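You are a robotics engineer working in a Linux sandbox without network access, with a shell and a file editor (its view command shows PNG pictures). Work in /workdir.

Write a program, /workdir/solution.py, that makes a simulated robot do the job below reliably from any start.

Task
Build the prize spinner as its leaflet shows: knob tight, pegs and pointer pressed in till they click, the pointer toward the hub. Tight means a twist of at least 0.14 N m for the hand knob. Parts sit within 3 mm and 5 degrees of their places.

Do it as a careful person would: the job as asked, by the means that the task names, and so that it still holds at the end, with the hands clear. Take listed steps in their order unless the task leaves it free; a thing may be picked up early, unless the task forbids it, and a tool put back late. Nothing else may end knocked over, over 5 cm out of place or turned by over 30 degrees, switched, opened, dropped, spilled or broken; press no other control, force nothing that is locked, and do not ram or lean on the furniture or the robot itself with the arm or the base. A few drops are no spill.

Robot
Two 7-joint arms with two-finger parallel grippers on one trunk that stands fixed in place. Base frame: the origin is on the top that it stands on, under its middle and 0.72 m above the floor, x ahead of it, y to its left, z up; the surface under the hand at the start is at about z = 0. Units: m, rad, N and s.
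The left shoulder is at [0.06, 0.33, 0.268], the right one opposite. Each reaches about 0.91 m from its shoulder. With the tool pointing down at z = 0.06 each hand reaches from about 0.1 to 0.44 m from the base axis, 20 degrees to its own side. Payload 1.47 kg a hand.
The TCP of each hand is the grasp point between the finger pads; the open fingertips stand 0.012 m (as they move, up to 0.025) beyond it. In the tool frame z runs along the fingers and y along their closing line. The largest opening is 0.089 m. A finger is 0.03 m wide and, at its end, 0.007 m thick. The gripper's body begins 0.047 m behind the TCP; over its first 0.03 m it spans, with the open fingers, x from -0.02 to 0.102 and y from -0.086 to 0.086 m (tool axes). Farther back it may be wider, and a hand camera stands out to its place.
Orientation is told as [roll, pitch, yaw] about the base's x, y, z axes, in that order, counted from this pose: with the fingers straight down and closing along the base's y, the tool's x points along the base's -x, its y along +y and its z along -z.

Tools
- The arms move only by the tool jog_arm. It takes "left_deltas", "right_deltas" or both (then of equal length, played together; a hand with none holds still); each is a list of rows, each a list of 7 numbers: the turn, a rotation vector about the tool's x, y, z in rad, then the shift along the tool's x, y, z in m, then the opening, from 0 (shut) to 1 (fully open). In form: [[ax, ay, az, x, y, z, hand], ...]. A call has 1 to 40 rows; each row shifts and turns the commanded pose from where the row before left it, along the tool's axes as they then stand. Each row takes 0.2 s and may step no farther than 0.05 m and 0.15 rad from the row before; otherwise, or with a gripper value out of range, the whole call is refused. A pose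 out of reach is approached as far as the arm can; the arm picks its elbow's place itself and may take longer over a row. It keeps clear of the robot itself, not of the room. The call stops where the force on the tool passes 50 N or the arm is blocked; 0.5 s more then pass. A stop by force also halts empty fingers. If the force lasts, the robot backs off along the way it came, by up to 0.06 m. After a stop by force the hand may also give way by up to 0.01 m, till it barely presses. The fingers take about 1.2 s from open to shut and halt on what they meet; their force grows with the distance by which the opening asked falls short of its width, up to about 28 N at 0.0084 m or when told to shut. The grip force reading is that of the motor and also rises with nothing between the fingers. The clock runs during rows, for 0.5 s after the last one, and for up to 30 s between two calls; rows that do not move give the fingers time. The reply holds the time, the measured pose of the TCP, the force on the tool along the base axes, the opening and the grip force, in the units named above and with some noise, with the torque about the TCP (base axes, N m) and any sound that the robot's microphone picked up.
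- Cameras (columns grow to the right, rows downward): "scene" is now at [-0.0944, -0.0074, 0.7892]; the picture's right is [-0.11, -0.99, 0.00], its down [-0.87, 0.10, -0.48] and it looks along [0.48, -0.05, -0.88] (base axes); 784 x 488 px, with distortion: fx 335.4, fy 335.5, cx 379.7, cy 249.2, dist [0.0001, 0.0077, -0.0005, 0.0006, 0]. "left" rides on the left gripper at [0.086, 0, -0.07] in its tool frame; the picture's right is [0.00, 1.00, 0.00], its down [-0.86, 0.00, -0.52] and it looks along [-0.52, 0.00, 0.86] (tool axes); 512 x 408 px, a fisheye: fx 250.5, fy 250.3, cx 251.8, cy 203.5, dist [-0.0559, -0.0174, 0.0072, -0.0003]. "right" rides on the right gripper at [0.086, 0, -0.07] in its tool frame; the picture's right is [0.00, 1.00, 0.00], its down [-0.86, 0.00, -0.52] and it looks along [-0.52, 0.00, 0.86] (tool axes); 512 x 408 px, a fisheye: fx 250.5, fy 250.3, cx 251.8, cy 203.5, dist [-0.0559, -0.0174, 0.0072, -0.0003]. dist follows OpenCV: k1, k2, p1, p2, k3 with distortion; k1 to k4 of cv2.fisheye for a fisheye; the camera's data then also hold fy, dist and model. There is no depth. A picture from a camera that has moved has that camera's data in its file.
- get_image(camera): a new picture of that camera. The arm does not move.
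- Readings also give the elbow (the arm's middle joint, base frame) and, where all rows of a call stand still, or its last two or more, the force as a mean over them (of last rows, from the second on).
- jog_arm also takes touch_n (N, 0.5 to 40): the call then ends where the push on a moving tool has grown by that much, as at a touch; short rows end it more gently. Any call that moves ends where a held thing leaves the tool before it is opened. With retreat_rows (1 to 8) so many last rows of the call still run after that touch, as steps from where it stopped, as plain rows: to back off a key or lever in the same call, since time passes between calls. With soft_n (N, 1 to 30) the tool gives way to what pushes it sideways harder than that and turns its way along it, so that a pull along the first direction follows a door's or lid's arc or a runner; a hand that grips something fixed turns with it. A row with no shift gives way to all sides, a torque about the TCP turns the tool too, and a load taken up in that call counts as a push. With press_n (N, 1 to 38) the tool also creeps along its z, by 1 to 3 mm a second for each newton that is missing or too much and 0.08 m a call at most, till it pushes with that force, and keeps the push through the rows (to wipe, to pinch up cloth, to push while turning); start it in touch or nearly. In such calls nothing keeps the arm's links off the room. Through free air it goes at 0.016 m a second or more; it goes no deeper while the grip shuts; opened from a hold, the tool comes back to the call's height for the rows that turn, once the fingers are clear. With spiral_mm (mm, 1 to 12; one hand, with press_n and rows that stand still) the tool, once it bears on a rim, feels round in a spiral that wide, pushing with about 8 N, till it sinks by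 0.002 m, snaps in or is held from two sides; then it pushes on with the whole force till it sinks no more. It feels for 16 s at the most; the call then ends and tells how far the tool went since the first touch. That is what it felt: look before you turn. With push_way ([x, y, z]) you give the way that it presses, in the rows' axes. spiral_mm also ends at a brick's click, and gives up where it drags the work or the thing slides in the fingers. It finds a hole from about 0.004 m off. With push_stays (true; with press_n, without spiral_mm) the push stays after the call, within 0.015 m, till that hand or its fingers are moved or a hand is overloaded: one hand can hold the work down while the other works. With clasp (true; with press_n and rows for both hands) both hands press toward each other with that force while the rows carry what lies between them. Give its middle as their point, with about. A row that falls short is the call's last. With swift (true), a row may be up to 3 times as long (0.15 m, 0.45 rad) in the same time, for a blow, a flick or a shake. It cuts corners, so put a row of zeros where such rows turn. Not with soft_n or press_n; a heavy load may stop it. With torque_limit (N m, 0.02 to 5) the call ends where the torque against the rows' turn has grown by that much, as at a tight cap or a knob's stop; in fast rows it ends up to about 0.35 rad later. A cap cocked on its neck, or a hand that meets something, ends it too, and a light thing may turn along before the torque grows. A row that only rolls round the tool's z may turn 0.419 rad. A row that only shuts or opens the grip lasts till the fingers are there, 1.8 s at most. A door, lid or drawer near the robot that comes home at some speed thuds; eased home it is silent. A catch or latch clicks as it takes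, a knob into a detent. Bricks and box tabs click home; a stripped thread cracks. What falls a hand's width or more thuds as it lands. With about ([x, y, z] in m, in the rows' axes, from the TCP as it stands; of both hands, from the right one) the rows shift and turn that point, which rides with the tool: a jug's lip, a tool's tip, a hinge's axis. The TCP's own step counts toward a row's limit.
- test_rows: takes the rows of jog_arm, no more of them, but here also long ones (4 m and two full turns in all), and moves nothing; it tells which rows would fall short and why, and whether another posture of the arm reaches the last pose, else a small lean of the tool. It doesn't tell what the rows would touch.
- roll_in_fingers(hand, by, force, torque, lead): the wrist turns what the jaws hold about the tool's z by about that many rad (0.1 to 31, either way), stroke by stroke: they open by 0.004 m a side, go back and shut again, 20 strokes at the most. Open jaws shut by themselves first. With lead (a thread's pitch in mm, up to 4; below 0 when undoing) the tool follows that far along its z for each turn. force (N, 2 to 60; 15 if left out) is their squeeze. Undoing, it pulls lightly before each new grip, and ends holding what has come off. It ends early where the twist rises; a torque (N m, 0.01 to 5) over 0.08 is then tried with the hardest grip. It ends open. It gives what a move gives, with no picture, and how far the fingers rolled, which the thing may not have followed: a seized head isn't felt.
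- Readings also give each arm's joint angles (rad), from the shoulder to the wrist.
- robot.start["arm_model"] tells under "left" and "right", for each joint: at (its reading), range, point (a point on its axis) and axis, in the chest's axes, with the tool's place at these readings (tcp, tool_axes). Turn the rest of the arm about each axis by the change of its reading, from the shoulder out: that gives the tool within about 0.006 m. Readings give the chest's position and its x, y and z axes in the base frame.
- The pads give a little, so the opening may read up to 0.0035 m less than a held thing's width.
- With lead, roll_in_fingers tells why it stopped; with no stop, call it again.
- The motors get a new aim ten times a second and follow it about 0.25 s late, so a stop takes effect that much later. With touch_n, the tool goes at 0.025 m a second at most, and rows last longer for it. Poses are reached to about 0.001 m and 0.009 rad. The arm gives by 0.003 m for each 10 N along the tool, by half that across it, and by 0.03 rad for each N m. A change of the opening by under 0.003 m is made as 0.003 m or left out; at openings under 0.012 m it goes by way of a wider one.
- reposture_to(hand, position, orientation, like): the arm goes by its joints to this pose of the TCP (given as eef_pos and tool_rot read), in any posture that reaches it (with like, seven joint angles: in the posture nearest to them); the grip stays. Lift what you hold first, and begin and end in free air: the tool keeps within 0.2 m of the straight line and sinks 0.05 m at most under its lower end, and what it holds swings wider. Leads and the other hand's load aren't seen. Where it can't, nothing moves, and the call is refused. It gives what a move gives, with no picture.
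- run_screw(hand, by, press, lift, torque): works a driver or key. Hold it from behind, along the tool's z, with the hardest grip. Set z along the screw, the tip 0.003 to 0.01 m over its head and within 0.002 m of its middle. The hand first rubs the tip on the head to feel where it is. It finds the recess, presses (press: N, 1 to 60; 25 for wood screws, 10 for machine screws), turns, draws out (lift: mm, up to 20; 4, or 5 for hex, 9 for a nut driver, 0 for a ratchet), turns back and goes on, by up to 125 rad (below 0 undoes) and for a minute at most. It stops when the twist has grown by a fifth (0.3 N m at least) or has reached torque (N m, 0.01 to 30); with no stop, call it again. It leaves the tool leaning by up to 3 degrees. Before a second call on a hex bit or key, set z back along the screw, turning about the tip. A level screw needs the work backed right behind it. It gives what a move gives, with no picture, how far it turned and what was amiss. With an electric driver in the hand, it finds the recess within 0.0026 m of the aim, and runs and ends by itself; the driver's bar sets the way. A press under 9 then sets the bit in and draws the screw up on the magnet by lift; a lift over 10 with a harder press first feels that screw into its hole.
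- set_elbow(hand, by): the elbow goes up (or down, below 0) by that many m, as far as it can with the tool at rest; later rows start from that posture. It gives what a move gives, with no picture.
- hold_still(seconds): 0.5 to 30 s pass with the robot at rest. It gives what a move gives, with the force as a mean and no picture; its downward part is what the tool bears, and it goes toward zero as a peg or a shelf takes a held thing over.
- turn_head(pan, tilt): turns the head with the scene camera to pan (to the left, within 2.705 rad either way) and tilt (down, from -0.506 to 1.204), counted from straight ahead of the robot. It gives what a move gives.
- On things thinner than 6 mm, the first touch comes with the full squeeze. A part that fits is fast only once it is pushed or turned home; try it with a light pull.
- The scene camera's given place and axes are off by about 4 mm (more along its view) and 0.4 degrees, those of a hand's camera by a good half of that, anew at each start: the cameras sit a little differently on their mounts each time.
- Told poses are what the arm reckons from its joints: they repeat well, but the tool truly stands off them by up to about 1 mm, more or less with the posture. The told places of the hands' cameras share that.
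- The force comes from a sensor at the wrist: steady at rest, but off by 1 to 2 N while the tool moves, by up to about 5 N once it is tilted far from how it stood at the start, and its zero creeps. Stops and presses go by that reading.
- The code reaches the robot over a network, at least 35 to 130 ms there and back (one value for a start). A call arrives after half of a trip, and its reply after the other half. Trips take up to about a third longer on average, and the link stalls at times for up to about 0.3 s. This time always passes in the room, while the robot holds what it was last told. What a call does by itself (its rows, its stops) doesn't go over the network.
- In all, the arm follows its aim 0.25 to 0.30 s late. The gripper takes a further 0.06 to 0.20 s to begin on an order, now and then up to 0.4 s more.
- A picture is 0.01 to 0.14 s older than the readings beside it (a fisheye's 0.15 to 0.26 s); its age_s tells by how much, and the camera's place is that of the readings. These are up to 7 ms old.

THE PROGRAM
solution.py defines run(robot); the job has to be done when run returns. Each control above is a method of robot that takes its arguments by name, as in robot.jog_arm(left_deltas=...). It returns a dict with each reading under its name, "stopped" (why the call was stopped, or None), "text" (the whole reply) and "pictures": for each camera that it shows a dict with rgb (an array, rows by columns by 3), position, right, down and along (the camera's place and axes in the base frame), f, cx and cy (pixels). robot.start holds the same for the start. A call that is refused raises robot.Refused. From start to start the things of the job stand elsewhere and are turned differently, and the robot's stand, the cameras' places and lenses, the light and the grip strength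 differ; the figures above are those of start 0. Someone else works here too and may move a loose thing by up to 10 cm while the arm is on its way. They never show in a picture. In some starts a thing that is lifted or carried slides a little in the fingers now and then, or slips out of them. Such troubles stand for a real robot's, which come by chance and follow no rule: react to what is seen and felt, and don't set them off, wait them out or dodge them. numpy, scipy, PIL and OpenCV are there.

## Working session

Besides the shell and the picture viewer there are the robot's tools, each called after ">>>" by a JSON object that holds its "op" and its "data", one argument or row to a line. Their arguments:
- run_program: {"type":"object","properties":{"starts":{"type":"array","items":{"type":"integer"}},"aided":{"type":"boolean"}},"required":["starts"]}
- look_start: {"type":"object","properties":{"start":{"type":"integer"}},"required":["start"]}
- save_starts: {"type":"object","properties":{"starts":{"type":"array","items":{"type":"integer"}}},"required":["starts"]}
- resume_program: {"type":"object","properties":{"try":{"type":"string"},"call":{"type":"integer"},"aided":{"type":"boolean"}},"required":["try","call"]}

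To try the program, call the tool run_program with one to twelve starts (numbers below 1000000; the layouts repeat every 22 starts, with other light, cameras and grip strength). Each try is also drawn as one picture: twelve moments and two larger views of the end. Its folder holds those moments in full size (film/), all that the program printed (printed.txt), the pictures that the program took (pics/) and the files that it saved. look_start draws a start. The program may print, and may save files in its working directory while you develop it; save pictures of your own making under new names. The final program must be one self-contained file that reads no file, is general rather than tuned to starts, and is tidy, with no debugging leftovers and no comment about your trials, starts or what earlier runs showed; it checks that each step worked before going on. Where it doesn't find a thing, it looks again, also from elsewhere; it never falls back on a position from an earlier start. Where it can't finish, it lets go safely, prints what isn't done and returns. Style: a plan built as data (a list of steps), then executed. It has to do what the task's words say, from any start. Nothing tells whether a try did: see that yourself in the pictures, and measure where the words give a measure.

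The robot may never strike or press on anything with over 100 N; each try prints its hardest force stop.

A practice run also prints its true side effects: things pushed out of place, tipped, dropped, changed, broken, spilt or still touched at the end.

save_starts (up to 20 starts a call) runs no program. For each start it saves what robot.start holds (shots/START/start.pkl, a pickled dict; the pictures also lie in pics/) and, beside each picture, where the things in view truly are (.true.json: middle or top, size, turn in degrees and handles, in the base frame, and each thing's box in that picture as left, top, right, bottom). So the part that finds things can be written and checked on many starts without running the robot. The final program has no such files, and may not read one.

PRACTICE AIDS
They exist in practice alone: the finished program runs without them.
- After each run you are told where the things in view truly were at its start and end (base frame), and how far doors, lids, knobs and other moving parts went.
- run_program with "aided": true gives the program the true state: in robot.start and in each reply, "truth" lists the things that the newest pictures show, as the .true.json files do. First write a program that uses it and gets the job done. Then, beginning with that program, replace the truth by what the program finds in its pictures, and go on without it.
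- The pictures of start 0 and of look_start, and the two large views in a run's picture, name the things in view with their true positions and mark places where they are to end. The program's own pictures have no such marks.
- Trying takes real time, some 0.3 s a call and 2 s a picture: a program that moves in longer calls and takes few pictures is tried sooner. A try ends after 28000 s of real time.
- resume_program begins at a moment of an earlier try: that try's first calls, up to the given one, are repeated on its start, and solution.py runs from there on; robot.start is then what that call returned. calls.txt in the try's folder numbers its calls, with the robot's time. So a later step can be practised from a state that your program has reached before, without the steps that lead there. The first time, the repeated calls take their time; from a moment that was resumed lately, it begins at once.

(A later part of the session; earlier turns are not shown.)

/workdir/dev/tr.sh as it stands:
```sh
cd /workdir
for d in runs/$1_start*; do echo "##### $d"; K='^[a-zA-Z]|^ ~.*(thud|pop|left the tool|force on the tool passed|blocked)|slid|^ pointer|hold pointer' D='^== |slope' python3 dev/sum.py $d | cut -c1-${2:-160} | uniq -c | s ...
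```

>>> {"op": "run_program", "data": {
  "starts": [212,213,214,215,216,217,218,219,220,221,222,223]
}}

```text
start 212: the program ran to its end; ended at 1077 s after 672 calls; force stops 0; side effects: none; picture: runs/063_start212/film.png
truly, at the start (base frame, m): spinner plinth middle [0.313, -0.085, 0.055], turned -90.0 degrees; axle collar middle [0.235, 0.319, 0.019], turned -90.0 degrees; thrust bearing middle [0.236, 0.244, 0.017], turned -90.0 degrees; thick washer middle [0.381, -0.403, 0.022], turned -90.0 degrees; painted wheel middle [0.408, 0.268, 0.026], turned -90.0 degrees; wheel peg middle [0.235, -0.231, 0.029], turned 0.0 degrees; wheel peg middle [0.235, -0.289, 0.029], turned 0.0 degrees; wheel peg middle [0.236, -0.347, 0.029], turned 0.0 degrees; wheel peg middle [0.236, -0.405, 0.029], turned 0.0 degrees; wheel peg middle [0.295, -0.231, 0.029], turned 0.0 degrees; wheel peg middle [0.295, -0.289, 0.029], turned 0.0 degrees; wheel peg middle [0.296, -0.347, 0.029], turned 0.0 degrees; wheel peg middle [0.296, -0.405, 0.029], turned 0.0 degrees; hand knob middle [0.38, -0.325, 0.023], turned 0.0 degrees; wheel pointer middle [0.378, -0.245, 0.046], turned -90.0 degrees; spinner board middle [0.353, -0.035, 0.013], turned -90.0 degrees
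truly, at the end (base frame, m): spinner plinth middle [0.313, -0.087, 0.055], turned -90.0 degrees; thick washer middle [0.288, -0.087, 0.088], turned -130.0 degrees; painted wheel middle [0.289, -0.086, 0.072], turned -90.0 degrees; wheel peg middle [0.319, -0.012, 0.076], turned 178.0 degrees; wheel peg middle [0.215, -0.118, 0.075], turned -22.0 degrees; wheel peg middle [0.214, -0.056, 0.076], turned -42.0 degrees; wheel peg middle [0.363, -0.117, 0.076], turned 146.0 degrees; wheel peg middle [0.363, -0.055, 0.075], turned 150.0 degrees; wheel peg middle [0.32, -0.16, 0.076], turned 68.0 degrees; wheel peg middle [0.258, -0.161, 0.077], turned 31.0 degrees; wheel peg middle [0.257, -0.012, 0.075], turned -82.0 degrees; hand knob middle [0.288, -0.087, 0.102], turned 97.0 degrees; wheel pointer middle [0.395, -0.087, 0.056], turned -90.0 degrees; spinner board middle [0.353, -0.035, 0.013], turned -90.0 degrees; leaflet middle [0.632, 0.22, 0.133], turned -90.0 degrees; leaflet middle [0.634, -0.247, 0.133], turned -90.0 degrees

start 213: the program ran to its end; ended at 1297 s after 822 calls; force stops 0; side effects: none; picture: runs/063_start213/film.png
truly, at the start (base frame, m): spinner plinth middle [0.3, -0.087, 0.055], turned -91.0 degrees; axle collar middle [0.234, 0.32, 0.019], turned -91.0 degrees; thrust bearing middle [0.233, 0.245, 0.017], turned -91.0 degrees; thick washer middle [0.358, -0.406, 0.022], turned -91.0 degrees; painted wheel middle [0.406, 0.264, 0.026], turned -91.0 degrees; wheel peg middle [0.217, -0.23, 0.029], turned -1.0 degrees; wheel peg middle [0.216, -0.288, 0.029], turned -1.0 degrees; wheel peg middle [0.215, -0.346, 0.029], turned -1.0 degrees; wheel peg middle [0.213, -0.404, 0.029], turned -1.0 degrees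; wheel peg middle [0.277, -0.231, 0.029], turned -1.0 degrees; wheel peg middle [0.276, -0.289, 0.029], turned -1.0 degrees; wheel peg middle [0.275, -0.347, 0.029], turned -1.0 degrees; wheel peg middle [0.273, -0.405, 0.029], turned -1.0 degrees; hand knob middle [0.36, -0.328, 0.023], turned -1.0 degrees; wheel pointer middle [0.36, -0.248, 0.046], turned -91.0 degrees; spinner board middle [0.342, -0.038, 0.013], turned -91.0 degrees
truly, at the end (base frame, m): spinner plinth middle [0.301, -0.088, 0.055], turned -92.0 degrees; thick washer middle [0.276, -0.087, 0.088], turned -152.0 degrees; painted wheel middle [0.276, -0.087, 0.072], turned -92.0 degrees; wheel peg middle [0.203, -0.054, 0.075], turned -119.0 degrees; wheel peg middle [0.201, -0.116, 0.075], turned -26.0 degrees; wheel peg middle [0.309, -0.014, 0.075], turned -144.0 degrees; wheel peg middle [0.35, -0.12, 0.076], turned 143.0 degrees; wheel peg middle [0.248, -0.012, 0.075], turned -129.0 degrees; wheel peg middle [0.305, -0.162, 0.075], turned 65.0 degrees; wheel peg middle [0.243, -0.16, 0.076], turned 31.0 degrees; wheel peg middle [0.351, -0.059, 0.075], turned -174.0 degrees; hand knob middle [0.276, -0.087, 0.102], turned 106.0 degrees; wheel pointer middle [0.382, -0.09, 0.056], turned -93.0 degrees; spinner board middle [0.342, -0.038, 0.013], turned -91.0 degrees; leaflet middle [0.632, -0.27, 0.133], turned -90.0 degrees; leaflet middle [0.632, 0.17, 0.133], turned -90.0 degrees

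start 214: the program ran to its end; ended at 1134 s after 703 calls; force stops 0; side effects: none; picture: runs/063_start214/film.png
truly, at the start (base frame, m): spinner plinth middle [0.301, -0.074, 0.055], turned -91.0 degrees; axle collar middle [0.234, 0.332, 0.019], turned -91.0 degrees; thrust bearing middle [0.232, 0.257, 0.017], turned -91.0 degrees; thick washer middle [0.36, -0.393, 0.022], turned -91.0 degrees; painted wheel middle [0.406, 0.277, 0.026], turned -91.0 degrees; wheel peg middle [0.218, -0.217, 0.029], turned -1.0 degrees; wheel peg middle [0.217, -0.275, 0.029], turned -1.0 degrees; wheel peg middle [0.216, -0.333, 0.029], turned -1.0 degrees; wheel peg middle [0.215, -0.391, 0.029], turned -1.0 degrees; wheel peg middle [0.278, -0.219, 0.029], turned -1.0 degrees; wheel peg middle [0.277, -0.277, 0.029], turned -1.0 degrees; wheel peg middle [0.276, -0.335, 0.029], turned -1.0 degrees; wheel peg middle [0.275, -0.393, 0.029], turned -1.0 degrees; hand knob middle [0.361, -0.315, 0.023], turned -1.0 degrees; wheel pointer middle [0.361, -0.235, 0.046], turned -91.0 degrees; spinner board middle [0.342, -0.025, 0.013], turned -91.0 degrees
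truly, at the end (base frame, m): spinner plinth middle [0.3, -0.075, 0.055], turned -92.0 degrees; thick washer middle [0.275, -0.074, 0.088], turned -146.0 degrees; painted wheel middle [0.275, -0.074, 0.072], turned -92.0 degrees; wheel peg middle [0.202, -0.041, 0.075], turned -97.0 degrees; wheel peg middle [0.242, -0.147, 0.076], turned 19.0 degrees; wheel peg middle [0.2, -0.102, 0.075], turned -21.0 degrees; wheel peg middle [0.349, -0.107, 0.076], turned 142.0 degrees; wheel peg middle [0.351, -0.045, 0.075], turned 132.0 degrees; wheel peg middle [0.247, 0.001, 0.075], turned -116.0 degrees; wheel peg middle [0.304, -0.149, 0.076], turned 67.0 degrees; wheel peg middle [0.309, 0.0, 0.076], turned -129.0 degrees; hand knob middle [0.275, -0.074, 0.102], turned 90.0 degrees; wheel pointer middle [0.382, -0.078, 0.056], turned -92.0 degrees; spinner board middle [0.342, -0.025, 0.013], turned -91.0 degrees; leaflet middle [0.627, -0.279, 0.133], turned -90.0 degrees; leaflet middle [0.632, 0.17, 0.133], turned -90.0 degrees

start 215: the program ran to its end; ended at 941 s after 565 calls; force stops 0; side effects: none; picture: runs/063_start215/film.png
truly, at the start (base frame, m): spinner plinth middle [0.313, -0.079, 0.055], turned -91.0 degrees; axle collar middle [0.243, 0.327, 0.019], turned -91.0 degrees; thrust bearing middle [0.242, 0.252, 0.017], turned -91.0 degrees; thick washer middle [0.374, -0.398, 0.022], turned -91.0 degrees; painted wheel middle [0.415, 0.273, 0.026], turned -91.0 degrees; wheel peg middle [0.231, -0.223, 0.029], turned -1.0 degrees; wheel peg middle [0.23, -0.281, 0.029], turned -1.0 degrees; wheel peg middle [0.229, -0.339, 0.029], turned -1.0 degrees; wheel peg middle [0.229, -0.397, 0.029], turned -1.0 degrees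; wheel peg middle [0.291, -0.224, 0.029], turned -1.0 degrees; wheel peg middle [0.29, -0.282, 0.029], turned -1.0 degrees; wheel peg middle [0.289, -0.34, 0.029], turned -1.0 degrees; wheel peg middle [0.289, -0.398, 0.029], turned -1.0 degrees; hand knob middle [0.375, -0.32, 0.023], turned -1.0 degrees; wheel pointer middle [0.374, -0.24, 0.046], turned -91.0 degrees; spinner board middle [0.353, -0.03, 0.013], turned -91.0 degrees
truly, at the end (base frame, m): spinner plinth middle [0.312, -0.08, 0.055], turned -91.0 degrees; thick washer middle [0.287, -0.08, 0.088], turned -134.0 degrees; painted wheel middle [0.287, -0.079, 0.072], turned -91.0 degrees; wheel peg middle [0.32, -0.006, 0.075], turned 174.0 degrees; wheel peg middle [0.255, -0.153, 0.076], turned 61.0 degrees; wheel peg middle [0.212, -0.108, 0.075], turned -13.0 degrees; wheel peg middle [0.361, -0.112, 0.075], turned 143.0 degrees; wheel peg middle [0.258, -0.004, 0.076], turned -128.0 degrees; wheel peg middle [0.214, -0.047, 0.075], turned -69.0 degrees; wheel peg middle [0.316, -0.154, 0.075], turned 72.0 degrees; wheel peg middle [0.362, -0.05, 0.076], turned -174.0 degrees; hand knob middle [0.287, -0.08, 0.102], turned 95.0 degrees; wheel pointer middle [0.394, -0.082, 0.056], turned -93.0 degrees; spinner board middle [0.353, -0.03, 0.013], turned -91.0 degrees; leaflet middle [0.632, -0.27, 0.133], turned -90.0 degrees; leaflet middle [0.632, 0.17, 0.133], turned -90.0 degrees

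start 216: the program ran to its end; ended at 1184 s after 722 calls; force stops 0; side effects: none; picture: runs/063_start216/film.png
truly, at the start (base frame, m): spinner plinth middle [0.3, -0.078, 0.055], turned -89.0 degrees; axle collar middle [0.218, 0.325, 0.019], turned -89.0 degrees; thrust bearing middle [0.219, 0.25, 0.017], turned -89.0 degrees; thick washer middle [0.371, -0.395, 0.022], turned -89.0 degrees; painted wheel middle [0.392, 0.276, 0.026], turned -89.0 degrees; wheel peg middle [0.223, -0.225, 0.029], turned 1.0 degrees; wheel peg middle [0.224, -0.283, 0.029], turned 1.0 degrees; wheel peg middle [0.225, -0.341, 0.029], turned 1.0 degrees; wheel peg middle [0.226, -0.399, 0.029], turned 1.0 degrees; wheel peg middle [0.283, -0.224, 0.029], turned 1.0 degrees; wheel peg middle [0.284, -0.282, 0.029], turned 1.0 degrees; wheel peg middle [0.285, -0.34, 0.029], turned 1.0 degrees; wheel peg middle [0.286, -0.398, 0.029], turned 1.0 degrees; hand knob middle [0.369, -0.317, 0.023], turned 1.0 degrees; wheel pointer middle [0.366, -0.237, 0.046], turned -89.0 degrees; spinner board middle [0.339, -0.028, 0.013], turned -89.0 degrees
truly, at the end (base frame, m): spinner plinth middle [0.3, -0.079, 0.055], turned -89.0 degrees; thick washer middle [0.275, -0.079, 0.088], turned -129.0 degrees; painted wheel middle [0.275, -0.079, 0.072], turned -89.0 degrees; wheel peg middle [0.201, -0.049, 0.075], turned -101.0 degrees; wheel peg middle [0.201, -0.11, 0.076], turned -24.0 degrees; wheel peg middle [0.244, -0.004, 0.076], turned -110.0 degrees; wheel peg middle [0.35, -0.109, 0.076], turned 147.0 degrees; wheel peg middle [0.35, -0.047, 0.075], turned 155.0 degrees; wheel peg middle [0.245, -0.153, 0.075], turned 23.0 degrees; wheel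 peg middle [0.307, -0.152, 0.076], turned 73.0 degrees; wheel peg middle [0.305, -0.004, 0.075], turned -127.0 degrees; hand knob middle [0.275, -0.079, 0.102], turned 97.0 degrees; wheel pointer middle [0.382, -0.077, 0.056], turned -90.0 degrees; spinner board middle [0.339, -0.028, 0.013], turned -89.0 degrees; leaflet middle [0.63, -0.273, 0.133], turned -88.0 degrees; leaflet middle [0.632, 0.17, 0.133], turned -90.0 degrees

start 217: the program ran to its end; ended at 991 s after 618 calls; force stops 0; side effects: none; picture: runs/063_start217/film.png
truly, at the start (base frame, m): spinner plinth middle [0.308, -0.078, 0.055], turned -91.0 degrees; axle collar middle [0.242, 0.328, 0.019], turned -91.0 degrees; thrust bearing middle [0.241, 0.253, 0.017], turned -91.0 degrees; thick washer middle [0.366, -0.398, 0.022], turned -91.0 degrees; painted wheel middle [0.414, 0.272, 0.026], turned -91.0 degrees; wheel peg middle [0.225, -0.221, 0.029], turned -1.0 degrees; wheel peg middle [0.224, -0.279, 0.029], turned -1.0 degrees; wheel peg middle [0.222, -0.337, 0.029], turned -1.0 degrees; wheel peg middle [0.221, -0.395, 0.029], turned -1.0 degrees; wheel peg middle [0.285, -0.223, 0.029], turned -1.0 degrees; wheel peg middle [0.284, -0.281, 0.029], turned -1.0 degrees; wheel peg middle [0.282, -0.339, 0.029], turned -1.0 degrees; wheel peg middle [0.281, -0.397, 0.029], turned -1.0 degrees; hand knob middle [0.368, -0.32, 0.023], turned -1.0 degrees; wheel pointer middle [0.368, -0.24, 0.046], turned -91.0 degrees; spinner board middle [0.349, -0.029, 0.013], turned -91.0 degrees
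truly, at the end (base frame, m): spinner plinth middle [0.308, -0.079, 0.055], turned -91.0 degrees; thick washer middle [0.283, -0.078, 0.088], turned -147.0 degrees; painted wheel middle [0.283, -0.078, 0.072], turned -92.0 degrees; wheel peg middle [0.255, -0.003, 0.075], turned -141.0 degrees; wheel peg middle [0.25, -0.151, 0.076], turned 23.0 degrees; wheel peg middle [0.21, -0.045, 0.075], turned -62.0 degrees; wheel peg middle [0.357, -0.111, 0.075], turned 141.0 degrees; wheel peg middle [0.359, -0.049, 0.075], turned 137.0 degrees; wheel peg middle [0.208, -0.106, 0.076], turned -26.0 degrees; wheel peg middle [0.312, -0.153, 0.076], turned 56.0 degrees; wheel peg middle [0.317, -0.004, 0.075], turned -130.0 degrees; hand knob middle [0.283, -0.078, 0.102], turned 94.0 degrees; wheel pointer middle [0.39, -0.081, 0.056], turned -89.0 degrees; spinner board middle [0.349, -0.029, 0.013], turned -91.0 degrees; leaflet middle [0.632, 0.22, 0.133], turned -90.0 degrees; leaflet middle [0.632, -0.22, 0.133], turned -90.0 degrees

start 218: the program ran to its end; ended at 1269 s after 734 calls; force stops 0; side effects: none; picture: runs/063_start218/film.png
truly, at the start (base frame, m): spinner plinth middle [0.311, -0.09, 0.055], turned -90.0 degrees; axle collar middle [0.236, 0.316, 0.019], turned -90.0 degrees; thrust bearing middle [0.236, 0.241, 0.017], turned -90.0 degrees; thick washer middle [0.376, -0.408, 0.022], turned -90.0 degrees; painted wheel middle [0.409, 0.263, 0.026], turned -90.0 degrees; wheel peg middle [0.231, -0.234, 0.029], turned 0.0 degrees; wheel peg middle [0.231, -0.292, 0.029], turned 0.0 degrees; wheel peg middle [0.231, -0.35, 0.029], turned 0.0 degrees; wheel peg middle [0.231, -0.408, 0.029], turned 0.0 degrees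; wheel peg middle [0.291, -0.235, 0.029], turned 0.0 degrees; wheel peg middle [0.291, -0.293, 0.029], turned 0.0 degrees; wheel peg middle [0.291, -0.351, 0.029], turned 0.0 degrees; wheel peg middle [0.291, -0.409, 0.029], turned 0.0 degrees; hand knob middle [0.376, -0.33, 0.023], turned 0.0 degrees; wheel pointer middle [0.375, -0.25, 0.046], turned -90.0 degrees; spinner board middle [0.351, -0.04, 0.013], turned -90.0 degrees
truly, at the end (base frame, m): spinner plinth middle [0.311, -0.09, 0.055], turned -90.0 degrees; thick washer middle [0.286, -0.09, 0.088], turned -147.0 degrees; painted wheel middle [0.286, -0.09, 0.072], turned -91.0 degrees; wheel peg middle [0.257, -0.015, 0.076], turned -139.0 degrees; wheel peg middle [0.212, -0.119, 0.075], turned -23.0 degrees; wheel peg middle [0.212, -0.058, 0.076], turned -51.0 degrees; wheel peg middle [0.36, -0.121, 0.075], turned 145.0 degrees; wheel peg middle [0.361, -0.06, 0.076], turned 152.0 degrees; wheel peg middle [0.254, -0.163, 0.075], turned 22.0 degrees; wheel peg middle [0.316, -0.164, 0.075], turned 72.0 degrees; wheel peg middle [0.318, -0.015, 0.076], turned -128.0 degrees; hand knob middle [0.286, -0.09, 0.102], turned 99.0 degrees; wheel pointer middle [0.392, -0.09, 0.056], turned -90.0 degrees; spinner board middle [0.351, -0.04, 0.013], turned -90.0 degrees; leaflet middle [0.632, -0.27, 0.133], turned -90.0 degrees; leaflet middle [0.632, 0.17, 0.133], turned -90.0 degrees

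start 219: the program ran to its end; ended at 1069 s after 618 calls; force stops 0; side effects: none; picture: runs/063_start219/film.png
truly, at the start (base frame, m): spinner plinth middle [0.294, -0.077, 0.055], turned -91.0 degrees; axle collar middle [0.227, 0.33, 0.019], turned -91.0 degrees; thrust bearing middle [0.226, 0.255, 0.017], turned -91.0 degrees; thick washer middle [0.353, -0.396, 0.022], turned -91.0 degrees; painted wheel middle [0.399, 0.274, 0.026], turned -91.0 degrees; wheel peg middle [0.212, -0.22, 0.029], turned -1.0 degrees; wheel peg middle [0.21, -0.278, 0.029], turned -1.0 degrees; wheel peg middle [0.209, -0.336, 0.029], turned -1.0 degrees; wheel peg middle [0.208, -0.394, 0.029], turned -1.0 degrees; wheel peg middle [0.272, -0.221, 0.029], turned -1.0 degrees; wheel peg middle [0.27, -0.279, 0.029], turned -1.0 degrees; wheel peg middle [0.269, -0.337, 0.029], turned -1.0 degrees; wheel peg middle [0.268, -0.395, 0.029], turned -1.0 degrees; hand knob middle [0.355, -0.318, 0.023], turned -1.0 degrees; wheel pointer middle [0.355, -0.238, 0.046], turned -91.0 degrees; spinner board middle [0.335, -0.027, 0.013], turned -91.0 degrees
truly, at the end (base frame, m): spinner plinth middle [0.294, -0.078, 0.055], turned -92.0 degrees; thick washer middle [0.269, -0.077, 0.088], turned -140.0 degrees; painted wheel middle [0.269, -0.077, 0.072], turned -91.0 degrees; wheel peg middle [0.239, -0.002, 0.075], turned -141.0 degrees; wheel peg middle [0.194, -0.106, 0.076], turned -26.0 degrees; wheel peg middle [0.301, -0.003, 0.075], turned -154.0 degrees; wheel peg middle [0.343, -0.109, 0.076], turned 143.0 degrees; wheel peg middle [0.195, -0.045, 0.076], turned -93.0 degrees; wheel peg middle [0.237, -0.15, 0.076], turned 20.0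 degrees; wheel peg middle [0.298, -0.151, 0.076], turned 73.0 degrees; wheel peg middle [0.343, -0.047, 0.076], turned -175.0 degrees; hand knob middle [0.269, -0.077, 0.102], turned 97.0 degrees; wheel pointer middle [0.375, -0.081, 0.056], turned -93.0 degrees; spinner board middle [0.335, -0.028, 0.013], turned -91.0 degrees; leaflet middle [0.631, -0.281, 0.133], turned -92.0 degrees; leaflet middle [0.632, 0.17, 0.133], turned -90.0 degrees

start 220: the program ran to its end; ended at 1108 s after 679 calls; force stops 0; side effects: none; picture: runs/063_start220/film.png
truly, at the start (base frame, m): spinner plinth middle [0.304, -0.084, 0.055], turned -91.0 degrees; axle collar middle [0.233, 0.322, 0.019], turned -91.0 degrees; thrust bearing middle [0.232, 0.247, 0.017], turned -91.0 degrees; thick washer middle [0.366, -0.402, 0.022], turned -91.0 degrees; painted wheel middle [0.405, 0.268, 0.026], turned -91.0 degrees; wheel peg middle [0.222, -0.228, 0.029], turned -1.0 degrees; wheel peg middle [0.222, -0.286, 0.029], turned -1.0 degrees; wheel peg middle [0.221, -0.344, 0.029], turned -1.0 degrees; wheel peg middle [0.221, -0.402, 0.029], turned -1.0 degrees; wheel peg middle [0.282, -0.228, 0.029], turned -1.0 degrees; wheel peg middle [0.282, -0.286, 0.029], turned -1.0 degrees; wheel peg middle [0.281, -0.344, 0.029], turned -1.0 degrees; wheel peg middle [0.281, -0.402, 0.029], turned -1.0 degrees; hand knob middle [0.367, -0.324, 0.023], turned -1.0 degrees; wheel pointer middle [0.366, -0.244, 0.046], turned -91.0 degrees; leaflet middle [0.626, -0.291, 0.133], turned -92.0 degrees
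truly, at the end (base frame, m): spinner plinth middle [0.303, -0.084, 0.055], turned -91.0 degrees; thick washer middle [0.278, -0.084, 0.088], turned -146.0 degrees; painted wheel middle [0.278, -0.083, 0.072], turned -91.0 degrees; wheel peg middle [0.249, -0.009, 0.076], turned -143.0 degrees; wheel peg middle [0.204, -0.113, 0.076], turned -23.0 degrees; wheel peg middle [0.205, -0.052, 0.076], turned -54.0 degrees; wheel peg middle [0.352, -0.115, 0.075], turned 143.0 degrees; wheel peg middle [0.353, -0.054, 0.075], turned 161.0 degrees; wheel peg middle [0.247, -0.157, 0.077], turned 20.0 degrees; wheel peg middle [0.308, -0.158, 0.075], turned 82.0 degrees; wheel peg middle [0.31, -0.01, 0.076], turned -126.0 degrees; hand knob middle [0.278, -0.084, 0.102], turned 98.0 degrees; wheel pointer middle [0.385, -0.085, 0.056], turned -89.0 degrees; spinner board middle [0.344, -0.034, 0.013], turned -91.0 degrees; leaflet middle [0.626, -0.291, 0.133], turned -92.0 degrees; leaflet middle [0.632, 0.17, 0.133], turned -90.0 degrees

start 221: the program ran to its end; ended at 1281 s after 738 calls; force stops 0; side effects: none; picture: runs/063_start221/film.png
truly, at the start (base frame, m): spinner plinth middle [0.296, -0.073, 0.055], turned -91.0 degrees; axle collar middle [0.229, 0.334, 0.019], turned -91.0 degrees; thrust bearing middle [0.227, 0.259, 0.017], turned -91.0 degrees; thick washer middle [0.354, -0.392, 0.022], turned -91.0 degrees; painted wheel middle [0.401, 0.278, 0.026], turned -91.0 degrees; wheel peg middle [0.213, -0.216, 0.029], turned -1.0 degrees; wheel peg middle [0.211, -0.274, 0.029], turned -1.0 degrees; wheel peg middle [0.21, -0.332, 0.029], turned -1.0 degrees; wheel peg middle [0.209, -0.39, 0.029], turned -1.0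 degrees; wheel peg middle [0.273, -0.217, 0.029], turned -1.0 degrees; wheel peg middle [0.271, -0.275, 0.029], turned -1.0 degrees; wheel peg middle [0.27, -0.333, 0.029], turned -1.0 degrees; wheel peg middle [0.269, -0.391, 0.029], turned -1.0 degrees; hand knob middle [0.356, -0.314, 0.023], turned -1.0 degrees; wheel pointer middle [0.356, -0.234, 0.046], turned -91.0 degrees; leaflet middle [0.626, -0.294, 0.133], turned -90.0 degrees
truly, at the end (base frame, m): spinner plinth middle [0.296, -0.073, 0.055], turned -91.0 degrees; thick washer middle [0.271, -0.072, 0.088], turned -29.0 degrees; painted wheel middle [0.271, -0.072, 0.072], turned -92.0 degrees; wheel peg middle [0.346, -0.043, 0.076], turned 127.0 degrees; wheel peg middle [0.196, -0.101, 0.076], turned -27.0 degrees; wheel peg middle [0.197, -0.039, 0.076], turned -63.0 degrees; wheel peg middle [0.345, -0.105, 0.075], turned 142.0 degrees; wheel peg middle [0.242, 0.003, 0.075], turned -138.0 degrees; wheel peg middle [0.238, -0.145, 0.076], turned 19.0 degrees; wheel peg middle [0.3, -0.147, 0.076], turned 71.0 degrees; wheel peg middle [0.304, 0.002, 0.075], turned -130.0 degrees; hand knob middle [0.271, -0.072, 0.102], turned 96.0 degrees; wheel pointer middle [0.377, -0.075, 0.056], turned -89.0 degrees; spinner board middle [0.337, -0.024, 0.013], turned -91.0 degrees; leaflet middle [0.626, -0.294, 0.133], turned -90.0 degrees; leaflet middle [0.632, 0.17, 0.133], turned -90.0 degrees

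start 222: the program ran to its end; ended at 1141 s after 698 calls; force stops 0; side effects: none; picture: runs/063_start222/film.png
truly, at the start (base frame, m): spinner plinth middle [0.323, -0.092, 0.055], turned -90.0 degrees; axle collar middle [0.249, 0.313, 0.019], turned -90.0 degrees; thrust bearing middle [0.249, 0.238, 0.017], turned -90.0 degrees; thick washer middle [0.388, -0.41, 0.022], turned -90.0 degrees; painted wheel middle [0.422, 0.261, 0.026], turned -90.0 degrees; wheel peg middle [0.243, -0.237, 0.029], turned 0.0 degrees; wheel peg middle [0.243, -0.295, 0.029], turned 0.0 degrees; wheel peg middle [0.243, -0.353, 0.029], turned 0.0 degrees; wheel peg middle [0.243, -0.411, 0.029], turned 0.0 degrees; wheel peg middle [0.303, -0.237, 0.029], turned 0.0 degrees; wheel peg middle [0.303, -0.295, 0.029], turned 0.0 degrees; wheel peg middle [0.303, -0.353, 0.029], turned 0.0 degrees; wheel peg middle [0.303, -0.411, 0.029], turned 0.0 degrees; hand knob middle [0.388, -0.332, 0.023], turned 0.0 degrees; wheel pointer middle [0.387, -0.252, 0.046], turned -90.0 degrees; leaflet middle [0.632, 0.17, 0.133], turned -90.0 degrees
truly, at the end (base frame, m): spinner plinth middle [0.323, -0.093, 0.055], turned -90.0 degrees; thick washer middle [0.299, -0.093, 0.088], turned -144.0 degrees; painted wheel middle [0.299, -0.093, 0.072], turned -91.0 degrees; wheel peg middle [0.269, -0.018, 0.076], turned -140.0 degrees; wheel peg middle [0.267, -0.166, 0.075], turned 22.0 degrees; wheel peg middle [0.225, -0.061, 0.075], turned -41.0 degrees; wheel peg middle [0.373, -0.125, 0.076], turned 144.0 degrees; wheel peg middle [0.373, -0.063, 0.076], turned 154.0 degrees; wheel peg middle [0.224, -0.122, 0.076], turned -22.0 degrees; wheel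 peg middle [0.328, -0.167, 0.076], turned 84.0 degrees; wheel peg middle [0.331, -0.019, 0.075], turned -128.0 degrees; hand knob middle [0.298, -0.093, 0.102], turned 81.0 degrees; wheel pointer middle [0.405, -0.094, 0.056], turned -89.0 degrees; spinner board middle [0.364, -0.042, 0.013], turned -90.0 degrees; leaflet middle [0.632, -0.27, 0.133], turned -90.0 degrees; leaflet middle [0.632, 0.17, 0.133], turned -90.0 degrees

start 223: the program ran to its end; ended at 1160 s after 693 calls; force stops 0; side effects: none; picture: runs/063_start223/film.png
truly, at the start (base frame, m): spinner plinth middle [0.299, -0.072, 0.055], turned -91.0 degrees; axle collar middle [0.229, 0.334, 0.019], turned -91.0 degrees; thrust bearing middle [0.228, 0.259, 0.017], turned -91.0 degrees; thick washer middle [0.359, -0.391, 0.022], turned -91.0 degrees; painted wheel middle [0.402, 0.28, 0.026], turned -91.0 degrees; wheel peg middle [0.217, -0.216, 0.029], turned -1.0 degrees; wheel peg middle [0.216, -0.274, 0.029], turned -1.0 degrees; wheel peg middle [0.215, -0.332, 0.029], turned -1.0 degrees; wheel peg middle [0.214, -0.39, 0.029], turned -1.0 degrees; wheel peg middle [0.277, -0.217, 0.029], turned -1.0 degrees; wheel peg middle [0.276, -0.275, 0.029], turned -1.0 degrees; wheel peg middle [0.275, -0.333, 0.029], turned -1.0 degrees; wheel peg middle [0.274, -0.391, 0.029], turned -1.0 degrees; hand knob middle [0.36, -0.313, 0.023], turned -1.0 degrees; wheel pointer middle [0.36, -0.233, 0.046], turned -91.0 degrees; spinner board middle [0.339, -0.023, 0.013], turned -91.0 degrees
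truly, at the end (base frame, m): spinner plinth middle [0.299, -0.073, 0.055], turned -91.0 degrees; thick washer middle [0.274, -0.073, 0.088], turned -158.0 degrees; painted wheel middle [0.274, -0.072, 0.072], turned -91.0 degrees; wheel peg middle [0.199, -0.102, 0.076], turned -51.0 degrees; wheel peg middle [0.242, -0.146, 0.076], turned 22.0 degrees; wheel peg middle [0.244, 0.003, 0.076], turned -109.0 degrees; wheel peg middle [0.348, -0.104, 0.075], turned 142.0 degrees; wheel peg middle [0.305, 0.002, 0.076], turned 176.0 degrees; wheel peg middle [0.2, -0.041, 0.076], turned -69.0 degrees; wheel peg middle [0.304, -0.147, 0.076], turned 69.0 degrees; wheel peg middle [0.349, -0.042, 0.075], turned -174.0 degrees; hand knob middle [0.274, -0.073, 0.102], turned 97.0 degrees; wheel pointer middle [0.38, -0.074, 0.056], turned -89.0 degrees; spinner board middle [0.339, -0.023, 0.013], turned -91.0 degrees; leaflet middle [0.632, 0.22, 0.133], turned -90.0 degrees; leaflet middle [0.632, -0.22, 0.133], turned -90.0 degrees
```

```bash
cd /workdir && sh dev/tr.sh 063 200 14; for d in runs/063_start*; do echo $d $(grep -c "heard: snap" $d/printed.txt) $(grep -i "twist" $d/printed.txt | tail -1 | cut -c1-14) "|" $(awk '/== press in peg/{if(n)printf "%d ",n; n=0} /  try /{n++} END{print n}' $d/printed.txt) "|" $(awk '/== press in the pointer/{p=1} p&&/ tap /{n=$2} END{print n}' $d/printed.txt); done
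```

```text
##### runs/063_start212
 hold pointer [1.77 -0.52 -0.06] [0.33 -1.71 1.76] sup 0.79 tenon [-0.98 -0.16 -0.02] 0.62
 pointer [-0.54 0.19 0.] 0.92 93
The spinner is built.
##### runs/063_start213
screw the knob tight: the knob does not sit right in the fingers
   > <slid? 1.47 0.52>
screw the knob tight: the knob has not caught the thread
   > <slid? 1.48 0.68>
screw the knob tight: the knob has not caught the thread
 hold pointer [4.41 -0.25 0.14] [0.94 -2.86 0.95] sup 0.76 tenon [1.18 0.27 0.06] 0.47
press in the pointer: the pointer missed its socket
 hold pointer [-0.66 -0.17 -0.00] [-0.15 0.26 0.02] sup 0.80 tenon [1.16 0.20 -0.01] 0.56
press in the pointer: the pointer missed its socket
 hold pointer [-4.30 -1.03 0.14] [-0.31 1.09 2.11] sup 0.75 tenon [-0.06 -0.25 0.00] 0.66
 pointer [-1.06 -0.43 0.] 0.90 92
The spinner is built.
##### runs/063_start214
 ~ 89 jog_arm ['stopped in row 4 (left hand): the held thing left the tool; the commanded pose is now the measured one']
put the wheel on the axle: the wheel slipped out of the fingers
   > <slid? 0.95 0.73>
screw the knob tight: the knob has not caught the thread
   > <slid? 1.57 0.69>
 hold pointer [1.51 -0.44 -0.32] [0.24 -1.74 1.59] sup 0.83 tenon [-1.04 -0.10 -0.03] 0.73
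 pointer [-0.26 -0.02 0.] 0.96 92
The spinner is built.
##### runs/063_start215
 hold pointer [0.48 -0.67 -0.00] [0.12 0.61 4.45] sup 0.83 tenon [-0.04 0.02 0.00] 0.84
 pointer [-0.60 0.39 0.] 0.92 92
The spinner is built.
##### runs/063_start216
 ~ 295 jog_arm ['heard: thud', 'stopped in row 5 (right hand): the held thing left the tool; the commanded pose is now the measured one']
press in peg 3: the peg slipped out of the fingers
 hold pointer [2.13 -0.12 -0.03] [0.34 -1.78 1.58] sup 0.81 tenon [-0.73 -0.07 -0.02] 0.64
 pointer [-0.85 -0.22 0.] 0.90 92
The spinner is built.
##### runs/063_start217
 hold pointer [-0.22 -0.60 -0.20] [0.04 -0.05 -2.18] sup 0.80 tenon [-0.07 -0.01 0.00] 0.79
 pointer [-0.42 -0.66 0.] 0.99 103
The spinner is built.
##### runs/063_start218
 ~ 56 jog_arm ['stopped in row 5 (left hand): the held thing left the tool; the commanded pose is now the measured one']
put the bearing on the axle: the bearing slipped out of the fingers
 hold pointer [0.28 -0.89 -0.22] [0.04 -0.83 2.49] sup 0.83 tenon [-0.51 -0.07 -0.00] 0.69
 pointer [-0.54 0.12 0.] 0.95 92
The spinner is built.
##### runs/063_start219
 hold pointer [-0.15 -0.84 -0.18] [-0.46 0.42 2.26] sup 0.72 tenon [-0.15 -0.00 0.00] 0.64
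 pointer [-0.10 -0.10 0.] 0.89 92
The spinner is built.
##### runs/063_start220
 ~ 87 jog_arm ['heard: thud', 'stopped in row 9 (left hand): the held thing left the tool; the commanded pose is now the measured one']
put the wheel on the axle: the wheel slipped out of the fingers
 hold pointer [0.06 -0.51 -0.00] [-0.29 -0.26 0.56] sup 0.76 tenon [0.28 0.02 -0.00] 0.80
 pointer [-0.09 0.39 0.] 0.93 93
The spinner is built.
##### runs/063_start221
put the washer on the axle: no washer could be found and picked up
 hold pointer [0.44 -0.38 -0.24] [-0.11 -0.58 -0.71] sup 0.76 tenon [0.59 -0.01 0.00] 0.70
 pointer [-0.61 -0.04 0.] 0.95 103
The spinner is built.
##### runs/063_start222
   > <slid? 0.73 0.85>
 hold pointer [1.47 -0.27 0.] [0.96 -1.31 1.06] sup 0.78 tenon [-0.31 -0.02 -0.00] 0.76
 pointer [-0.56 0.82 0.] 0.93 93
The spinner is built.
##### runs/063_start223
put the washer on the axle: the washer did not slide onto the axle
 hold pointer [0.11 -0.31 -0.21] [-0.28 -0.36 0.17] sup 0.82 tenon [-0.02 -0.08 0.00] 0.80
 pointer [0.20 0.40 0.] 0.96 93
The spinner is built.
runs/063_start212 9 twist 0.22 1 | 1 10 2 2 2 2 1 4 | 1
runs/063_start213 9 twist 0.23 1 | 2 2 4 2 4 1 2 2 | 2
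runs/063_start214 9 twist 0.23 1 | 1 5 4 2 2 3 2 3 | 0
runs/063_start215 9 twist 0.2 15 | 1 2 2 2 1 2 1 2 | 0
runs/063_start216 9 twist 0.25 1 | 1 3 4 1 10 1 5 2 | 0
runs/063_start217 9 twist 0.24 1 | 4 5 1 1 3 3 1 1 | 0
runs/063_start218 9 twist 0.21 1 | 7 2 1 2 1 2 2 1 | 0
runs/063_start219 9 twist 0.24 1 | 1 3 3 2 2 2 1 5 | 2
runs/063_start220 9 twist 0.19 1 | 3 3 4 1 4 4 2 2 | 0
runs/063_start221 9 twist 0.19 1 | 1 1 2 2 1 1 2 2 | 0
runs/063_start222 9 twist 0.2 13 | 1 1 5 6 6 5 2 2 | 0
runs/063_start223 9 twist 0.24 1 | 3 4 1 4 8 2 2 3 | 0
```

```bash
cd /workdir && awk '/== put the washer/,/== screw the knob/' runs/063_start221/printed.txt | cut -c1-190 | head -70; echo; awk '/== screw the knob/,/== press in peg 1/' runs/063_start213/printed.txt | cut -c1-170 | head -90
```

```text
== put the washer on the axle (call 110, look 27, t 154)
    found washer [(354.0, -392.3, 20.0, 0.92)]
    found washer [(353.7, -391.2, 20.0, 0.94)]
   grasp: 40 free 0
    found washer [(352.2, -391.8, 20.0, 0.7)]
   foot [ 353.6011 -391.7212   21.9409]
    found washer [(352.2, -391.8, 20.0, 0.72)]
   grasp: 40 free 0
  gripped 0.0125 [ 1.7191 -1.3232  4.3   ]
    found washer [(355.2, -375.6, 20.0, 0.76)]
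    found washer [(356.2, -373.9, 20.0, 0.57)]
    found knob [(355.4, -313.2, 12.0, 0.93)]
   grasp: 40 free 1
    found toppled washer [(356.0, -377.3, 18.7, 0.8, 26)]
    found knob [(355.4, -313.2, 12.0, 0.93)]
   grasp: 6 free 1
    found toppled washer [(355.1, -377.6, 18.8, 0.91, 31)]
   measured [ 355.7626 -376.371    20.824 ] tilt 28 way 85 sup 0.87
   grasp: 6 free 1
  gripped 0.0307 [-0.8553  0.3432 -8.324 ]
    found washer [(355.3, -376.3, 20.0, 0.88)]
    found washer [(356.3, -372.6, 12.0, 0.62)]
    found knob [(355.5, -313.4, 12.0, 0.93)]
   grasp: 5 free 2
    found toppled washer [(356.0, -377.0, 17.0, 0.89, 26)]
    found knob [(355.5, -313.4, 12.0, 0.93)]
   grasp: 2 free 2
    found toppled washer [(355.6, -375.9, 18.1, 0.87, 28), (354.5, -394.5, 30.8, 0.8, 59)]
   measured [ 355.864  -376.1406   18.9375] tilt 19 way 84 sup 0.66
   grasp: 4 free 2
  gripped 0.0305 [-0.664   0.4406 -6.9375]
    found washer [(356.1, -374.5, 20.0, 0.65)]
    found washer [(355.7, -374.1, 20.0, 0.61)]
    found knob [(355.1, -313.5, 12.0, 0.9)]
   grasp: 40 free 3
    found toppled washer [(355.7, -377.2, 17.6, 0.81, 25)]
    found knob [(355.1, -313.5, 12.0, 0.9)]
   grasp: 30 free 3
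    found toppled washer [(356.1, -375.9, 17.7, 0.81, 28), (349.1, -393.2, 31.6, 0.52, 62)]
   measured [ 355.5887 -376.3609   20.7961] tilt 26 way 90 sup 0.74
   grasp: 6 free 3
  gripped 0.03 [-1.4887  0.1609 -8.7961]
    found washer [(356.9, -375.3, 20.0, 0.74)]
    found washer [(356.1, -374.5, 20.0, 0.59)]
    found knob [(355.4, -313.8, 12.0, 0.93)]
   grasp: 40 free 4
    found toppled washer [(356.1, -377.5, 17.7, 0.83, 25)]
    found knob [(355.4, -313.8, 12.0, 0.95)]
   grasp: 30 free 4
    found toppled washer [(356.0, -376.1, 18.2, 0.75, 28), (349.0, -391.4, 30.4, 0.65, 62)]
   measured [ 356.1861 -376.3337   19.6945] tilt 20 way 91 sup 0.63
   grasp: 6 free 4
  gripped 0.03 [-2.1589 -0.0654 -7.5945]
put the washer on the axle: no washer could be found and picked up
   follow [270.529  -72.1961  60.3483] yaw -0.95 tilt 0.00 sup 0.93 244
   survey 0 False 1.00 0.19
   survey 1 False 0.67 0.12
   survey 2 False 1.00 0.11
   survey 3 False 1.00 0.22
   survey 4 False 0.88 0.18
   survey 5 False 1.00 0.07
   survey 6 False 1.00 0.04
   survey 7 False 1.00 0.19
   plinth yaw -1.37
    found washer [(357.7, -377.5, 12.0, 0.88)]
    found toppled washer [(356.3, -378.1, 16.3, 0.98, 26), (307.0, -172.1, 30.7, 0.61, 58)]
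    found washer [(355.6, -373.8, 20.0, 0.58)]
    found knob [(355.0, -313.2, 12.0, 0.95)]
   grasp: 40 free 5
    found toppled washer [(355.5, -376.7, 17.0, 0.85, 24)]

== screw the knob tight (call 166, look 36, t 232)
    found knob [(359.4, -329.2, 12.0, 0.85)]
    found knob [(358.8, -329.2, 12.0, 0.85)]
    found knob [(358.8, -329.2, 12.0, 0.85)]
   grasp: 36 free 0
    found knob [(360.0, -328.3, 12.0, 0.81)]
   foot [ 358.6565 -329.4093   14.0072]
    found knob [(360.0, -328.3, 12.0, 0.81)]
   grasp: 36 free 0
  gripped 0.032 [-0.0512  0.1892  0.1   ]
   centred by 0.23169829229080507
   hold knob [0.2243 0.     0.0004] [0. 0. 0.] sup 0.34 41 tw 0.22
screw the knob tight: the knob does not sit right in the fingers
   follow [275.6186 -86.8575  60.4096] yaw 7.20 tilt 0.02 sup 0.93 232
   survey 0 False 0.75 0.33
   survey 1 False 1.00 0.15
   survey 2 False 1.00 0.19
   survey 3 False 1.00 0.19
   survey 4 False 1.00 0.30
   survey 5 False 0.96 0.10
   survey 6 False 1.00 0.07
   survey 7 False 1.00 0.14
   plinth yaw -1.87
   slid? 1.4704840596230764 0.5208786129951477
   hold knob [-0.1702  0.0079  2.3263] [0. 0. 0.] sup 0.58 38 tw 1.47
   follow [276.0126 -86.6493  60.433 ] yaw 7.13 tilt 0.07 sup 0.91 170
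  knob touch [ 0.2606 -0.0031 60.9222] [0.  0.1 1. ]
  knob start [ 0.5761  0.183  60.9227] [-2.4 -1.8  5.5] [-0.08  0.    0.01]
     tug 0.0 0.6
     tug 0.8 0.1
     tug 2.6 -0.1
   resync right [-1.4726 -1.6418 -2.8231] [ 0.0073  0.0029 -0.0014]
   put back [ 0.7003  0.8371 -0.6749] stopped in row 6 (right hand): the force on the tool changed by as much as was asked; the commanded pose now lies on the row's line,
screw the knob tight: the knob has not caught the thread
   follow [275.7703 -87.9491  60.4193] yaw 7.24 tilt 0.03 sup 0.94 232
   survey 0 False 0.88 0.36
   survey 1 False 0.67 0.11
   survey 2 False 1.00 0.13
   survey 3 False 1.00 0.17
   survey 4 False 0.96 0.29
   survey 5 False 0.96 0.03
   survey 6 False 1.00 0.04
   survey 7 False 1.00 0.19
   plinth yaw -1.63
    found knob [(359.5, -328.4, 12.0, 0.83)]
    found knob [(359.1, -328.0, 12.0, 0.85)]
    found pointer [(365.5, -254.7, 22.0, 0.64)]
    found knob [(359.1, -328.0, 12.0, 0.88)]
   grasp: 32 free 0
    found knob [(360.1, -327.0, 12.0, 0.83)]
   foot [ 358.9268 -328.1113   13.8834]
    found knob [(360.1, -327.0, 12.0, 0.83)]
   grasp: 31 free 0
  gripped 0.032 [ 0.3907  0.3638 -0.1   ]
   centred by 0.055934858761541584
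   hold knob [ 0.9947 -0.      0.0033] [0. 0. 0.] sup 0.54 41 tw 0.99
   slid? 1.4872886264522776 0.688812792301178
   hold knob [0.1387 0.0015 1.6108] [0. 0. 0.] sup 0.60 39 tw 1.49
   follow [275.5792 -87.4986  60.4797] yaw 7.20 tilt 0.08 sup 0.91 171
  knob touch [-0.0473 -0.0562 59.0647] [-0.3 -0.1  0.9]
  knob start [-0.45    0.2967 58.7662] [-0.8 -0.6  3.7] [-0.05 -0.03  0.01]
     tug 0.0 0.7
     tug 1.4 0.2
     tug 3.1 -0.1
   put back [-0.0718  0.3359 -2.4313] None
screw the knob tight: the knob has not caught the thread
   follow [275.2104 -87.4574  60.4166] yaw 7.22 tilt 0.01 sup 0.94 232
   survey 0 False 1.00 0.36
   survey 1 False 0.92 0.08
   survey 2 False 1.00 0.12
   survey 3 False 1.00 0.18
   survey 4 False 0.88 0.32
   survey 5 False 1.00 0.06
   survey 6 False 1.00 0.04
   survey 7 False 1.00 0.19
   plinth yaw -1.68
    found knob [(357.2, -329.4, 12.0, 0.83)]
    found knob [(357.1, -329.3, 12.0, 0.85)]
    found knob [(357.1, -329.3, 12.0, 0.85)]
   grasp: 36 free 0
    found knob [(358.2, -328.6, 12.0, 0.78)]
   foot [ 356.9928 -329.5471   13.823 ]
    found knob [(358.1, -328.6, 12.0, 0.78)]
   grasp: 36 free 0
  gripped 0.0317 [0.3512 0.2392 0.4   ]
   centred by -0.11537681913598163
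   hold knob [1.2703 0.     0.0049] [0. 0. 0.] sup 0.64 41 tw 1.27
   hold knob [-0.2595 -0.     -0.001 ] [0. 0. 0.] sup 0.69 41 tw -0.26
   follow [275.6781 -87.6761  60.3751] yaw 7.20 tilt 0.06 sup 0.91 173
  knob touch [ 0.1593 -0.1803 61.2478] [-0.9  0.   0.3]
```

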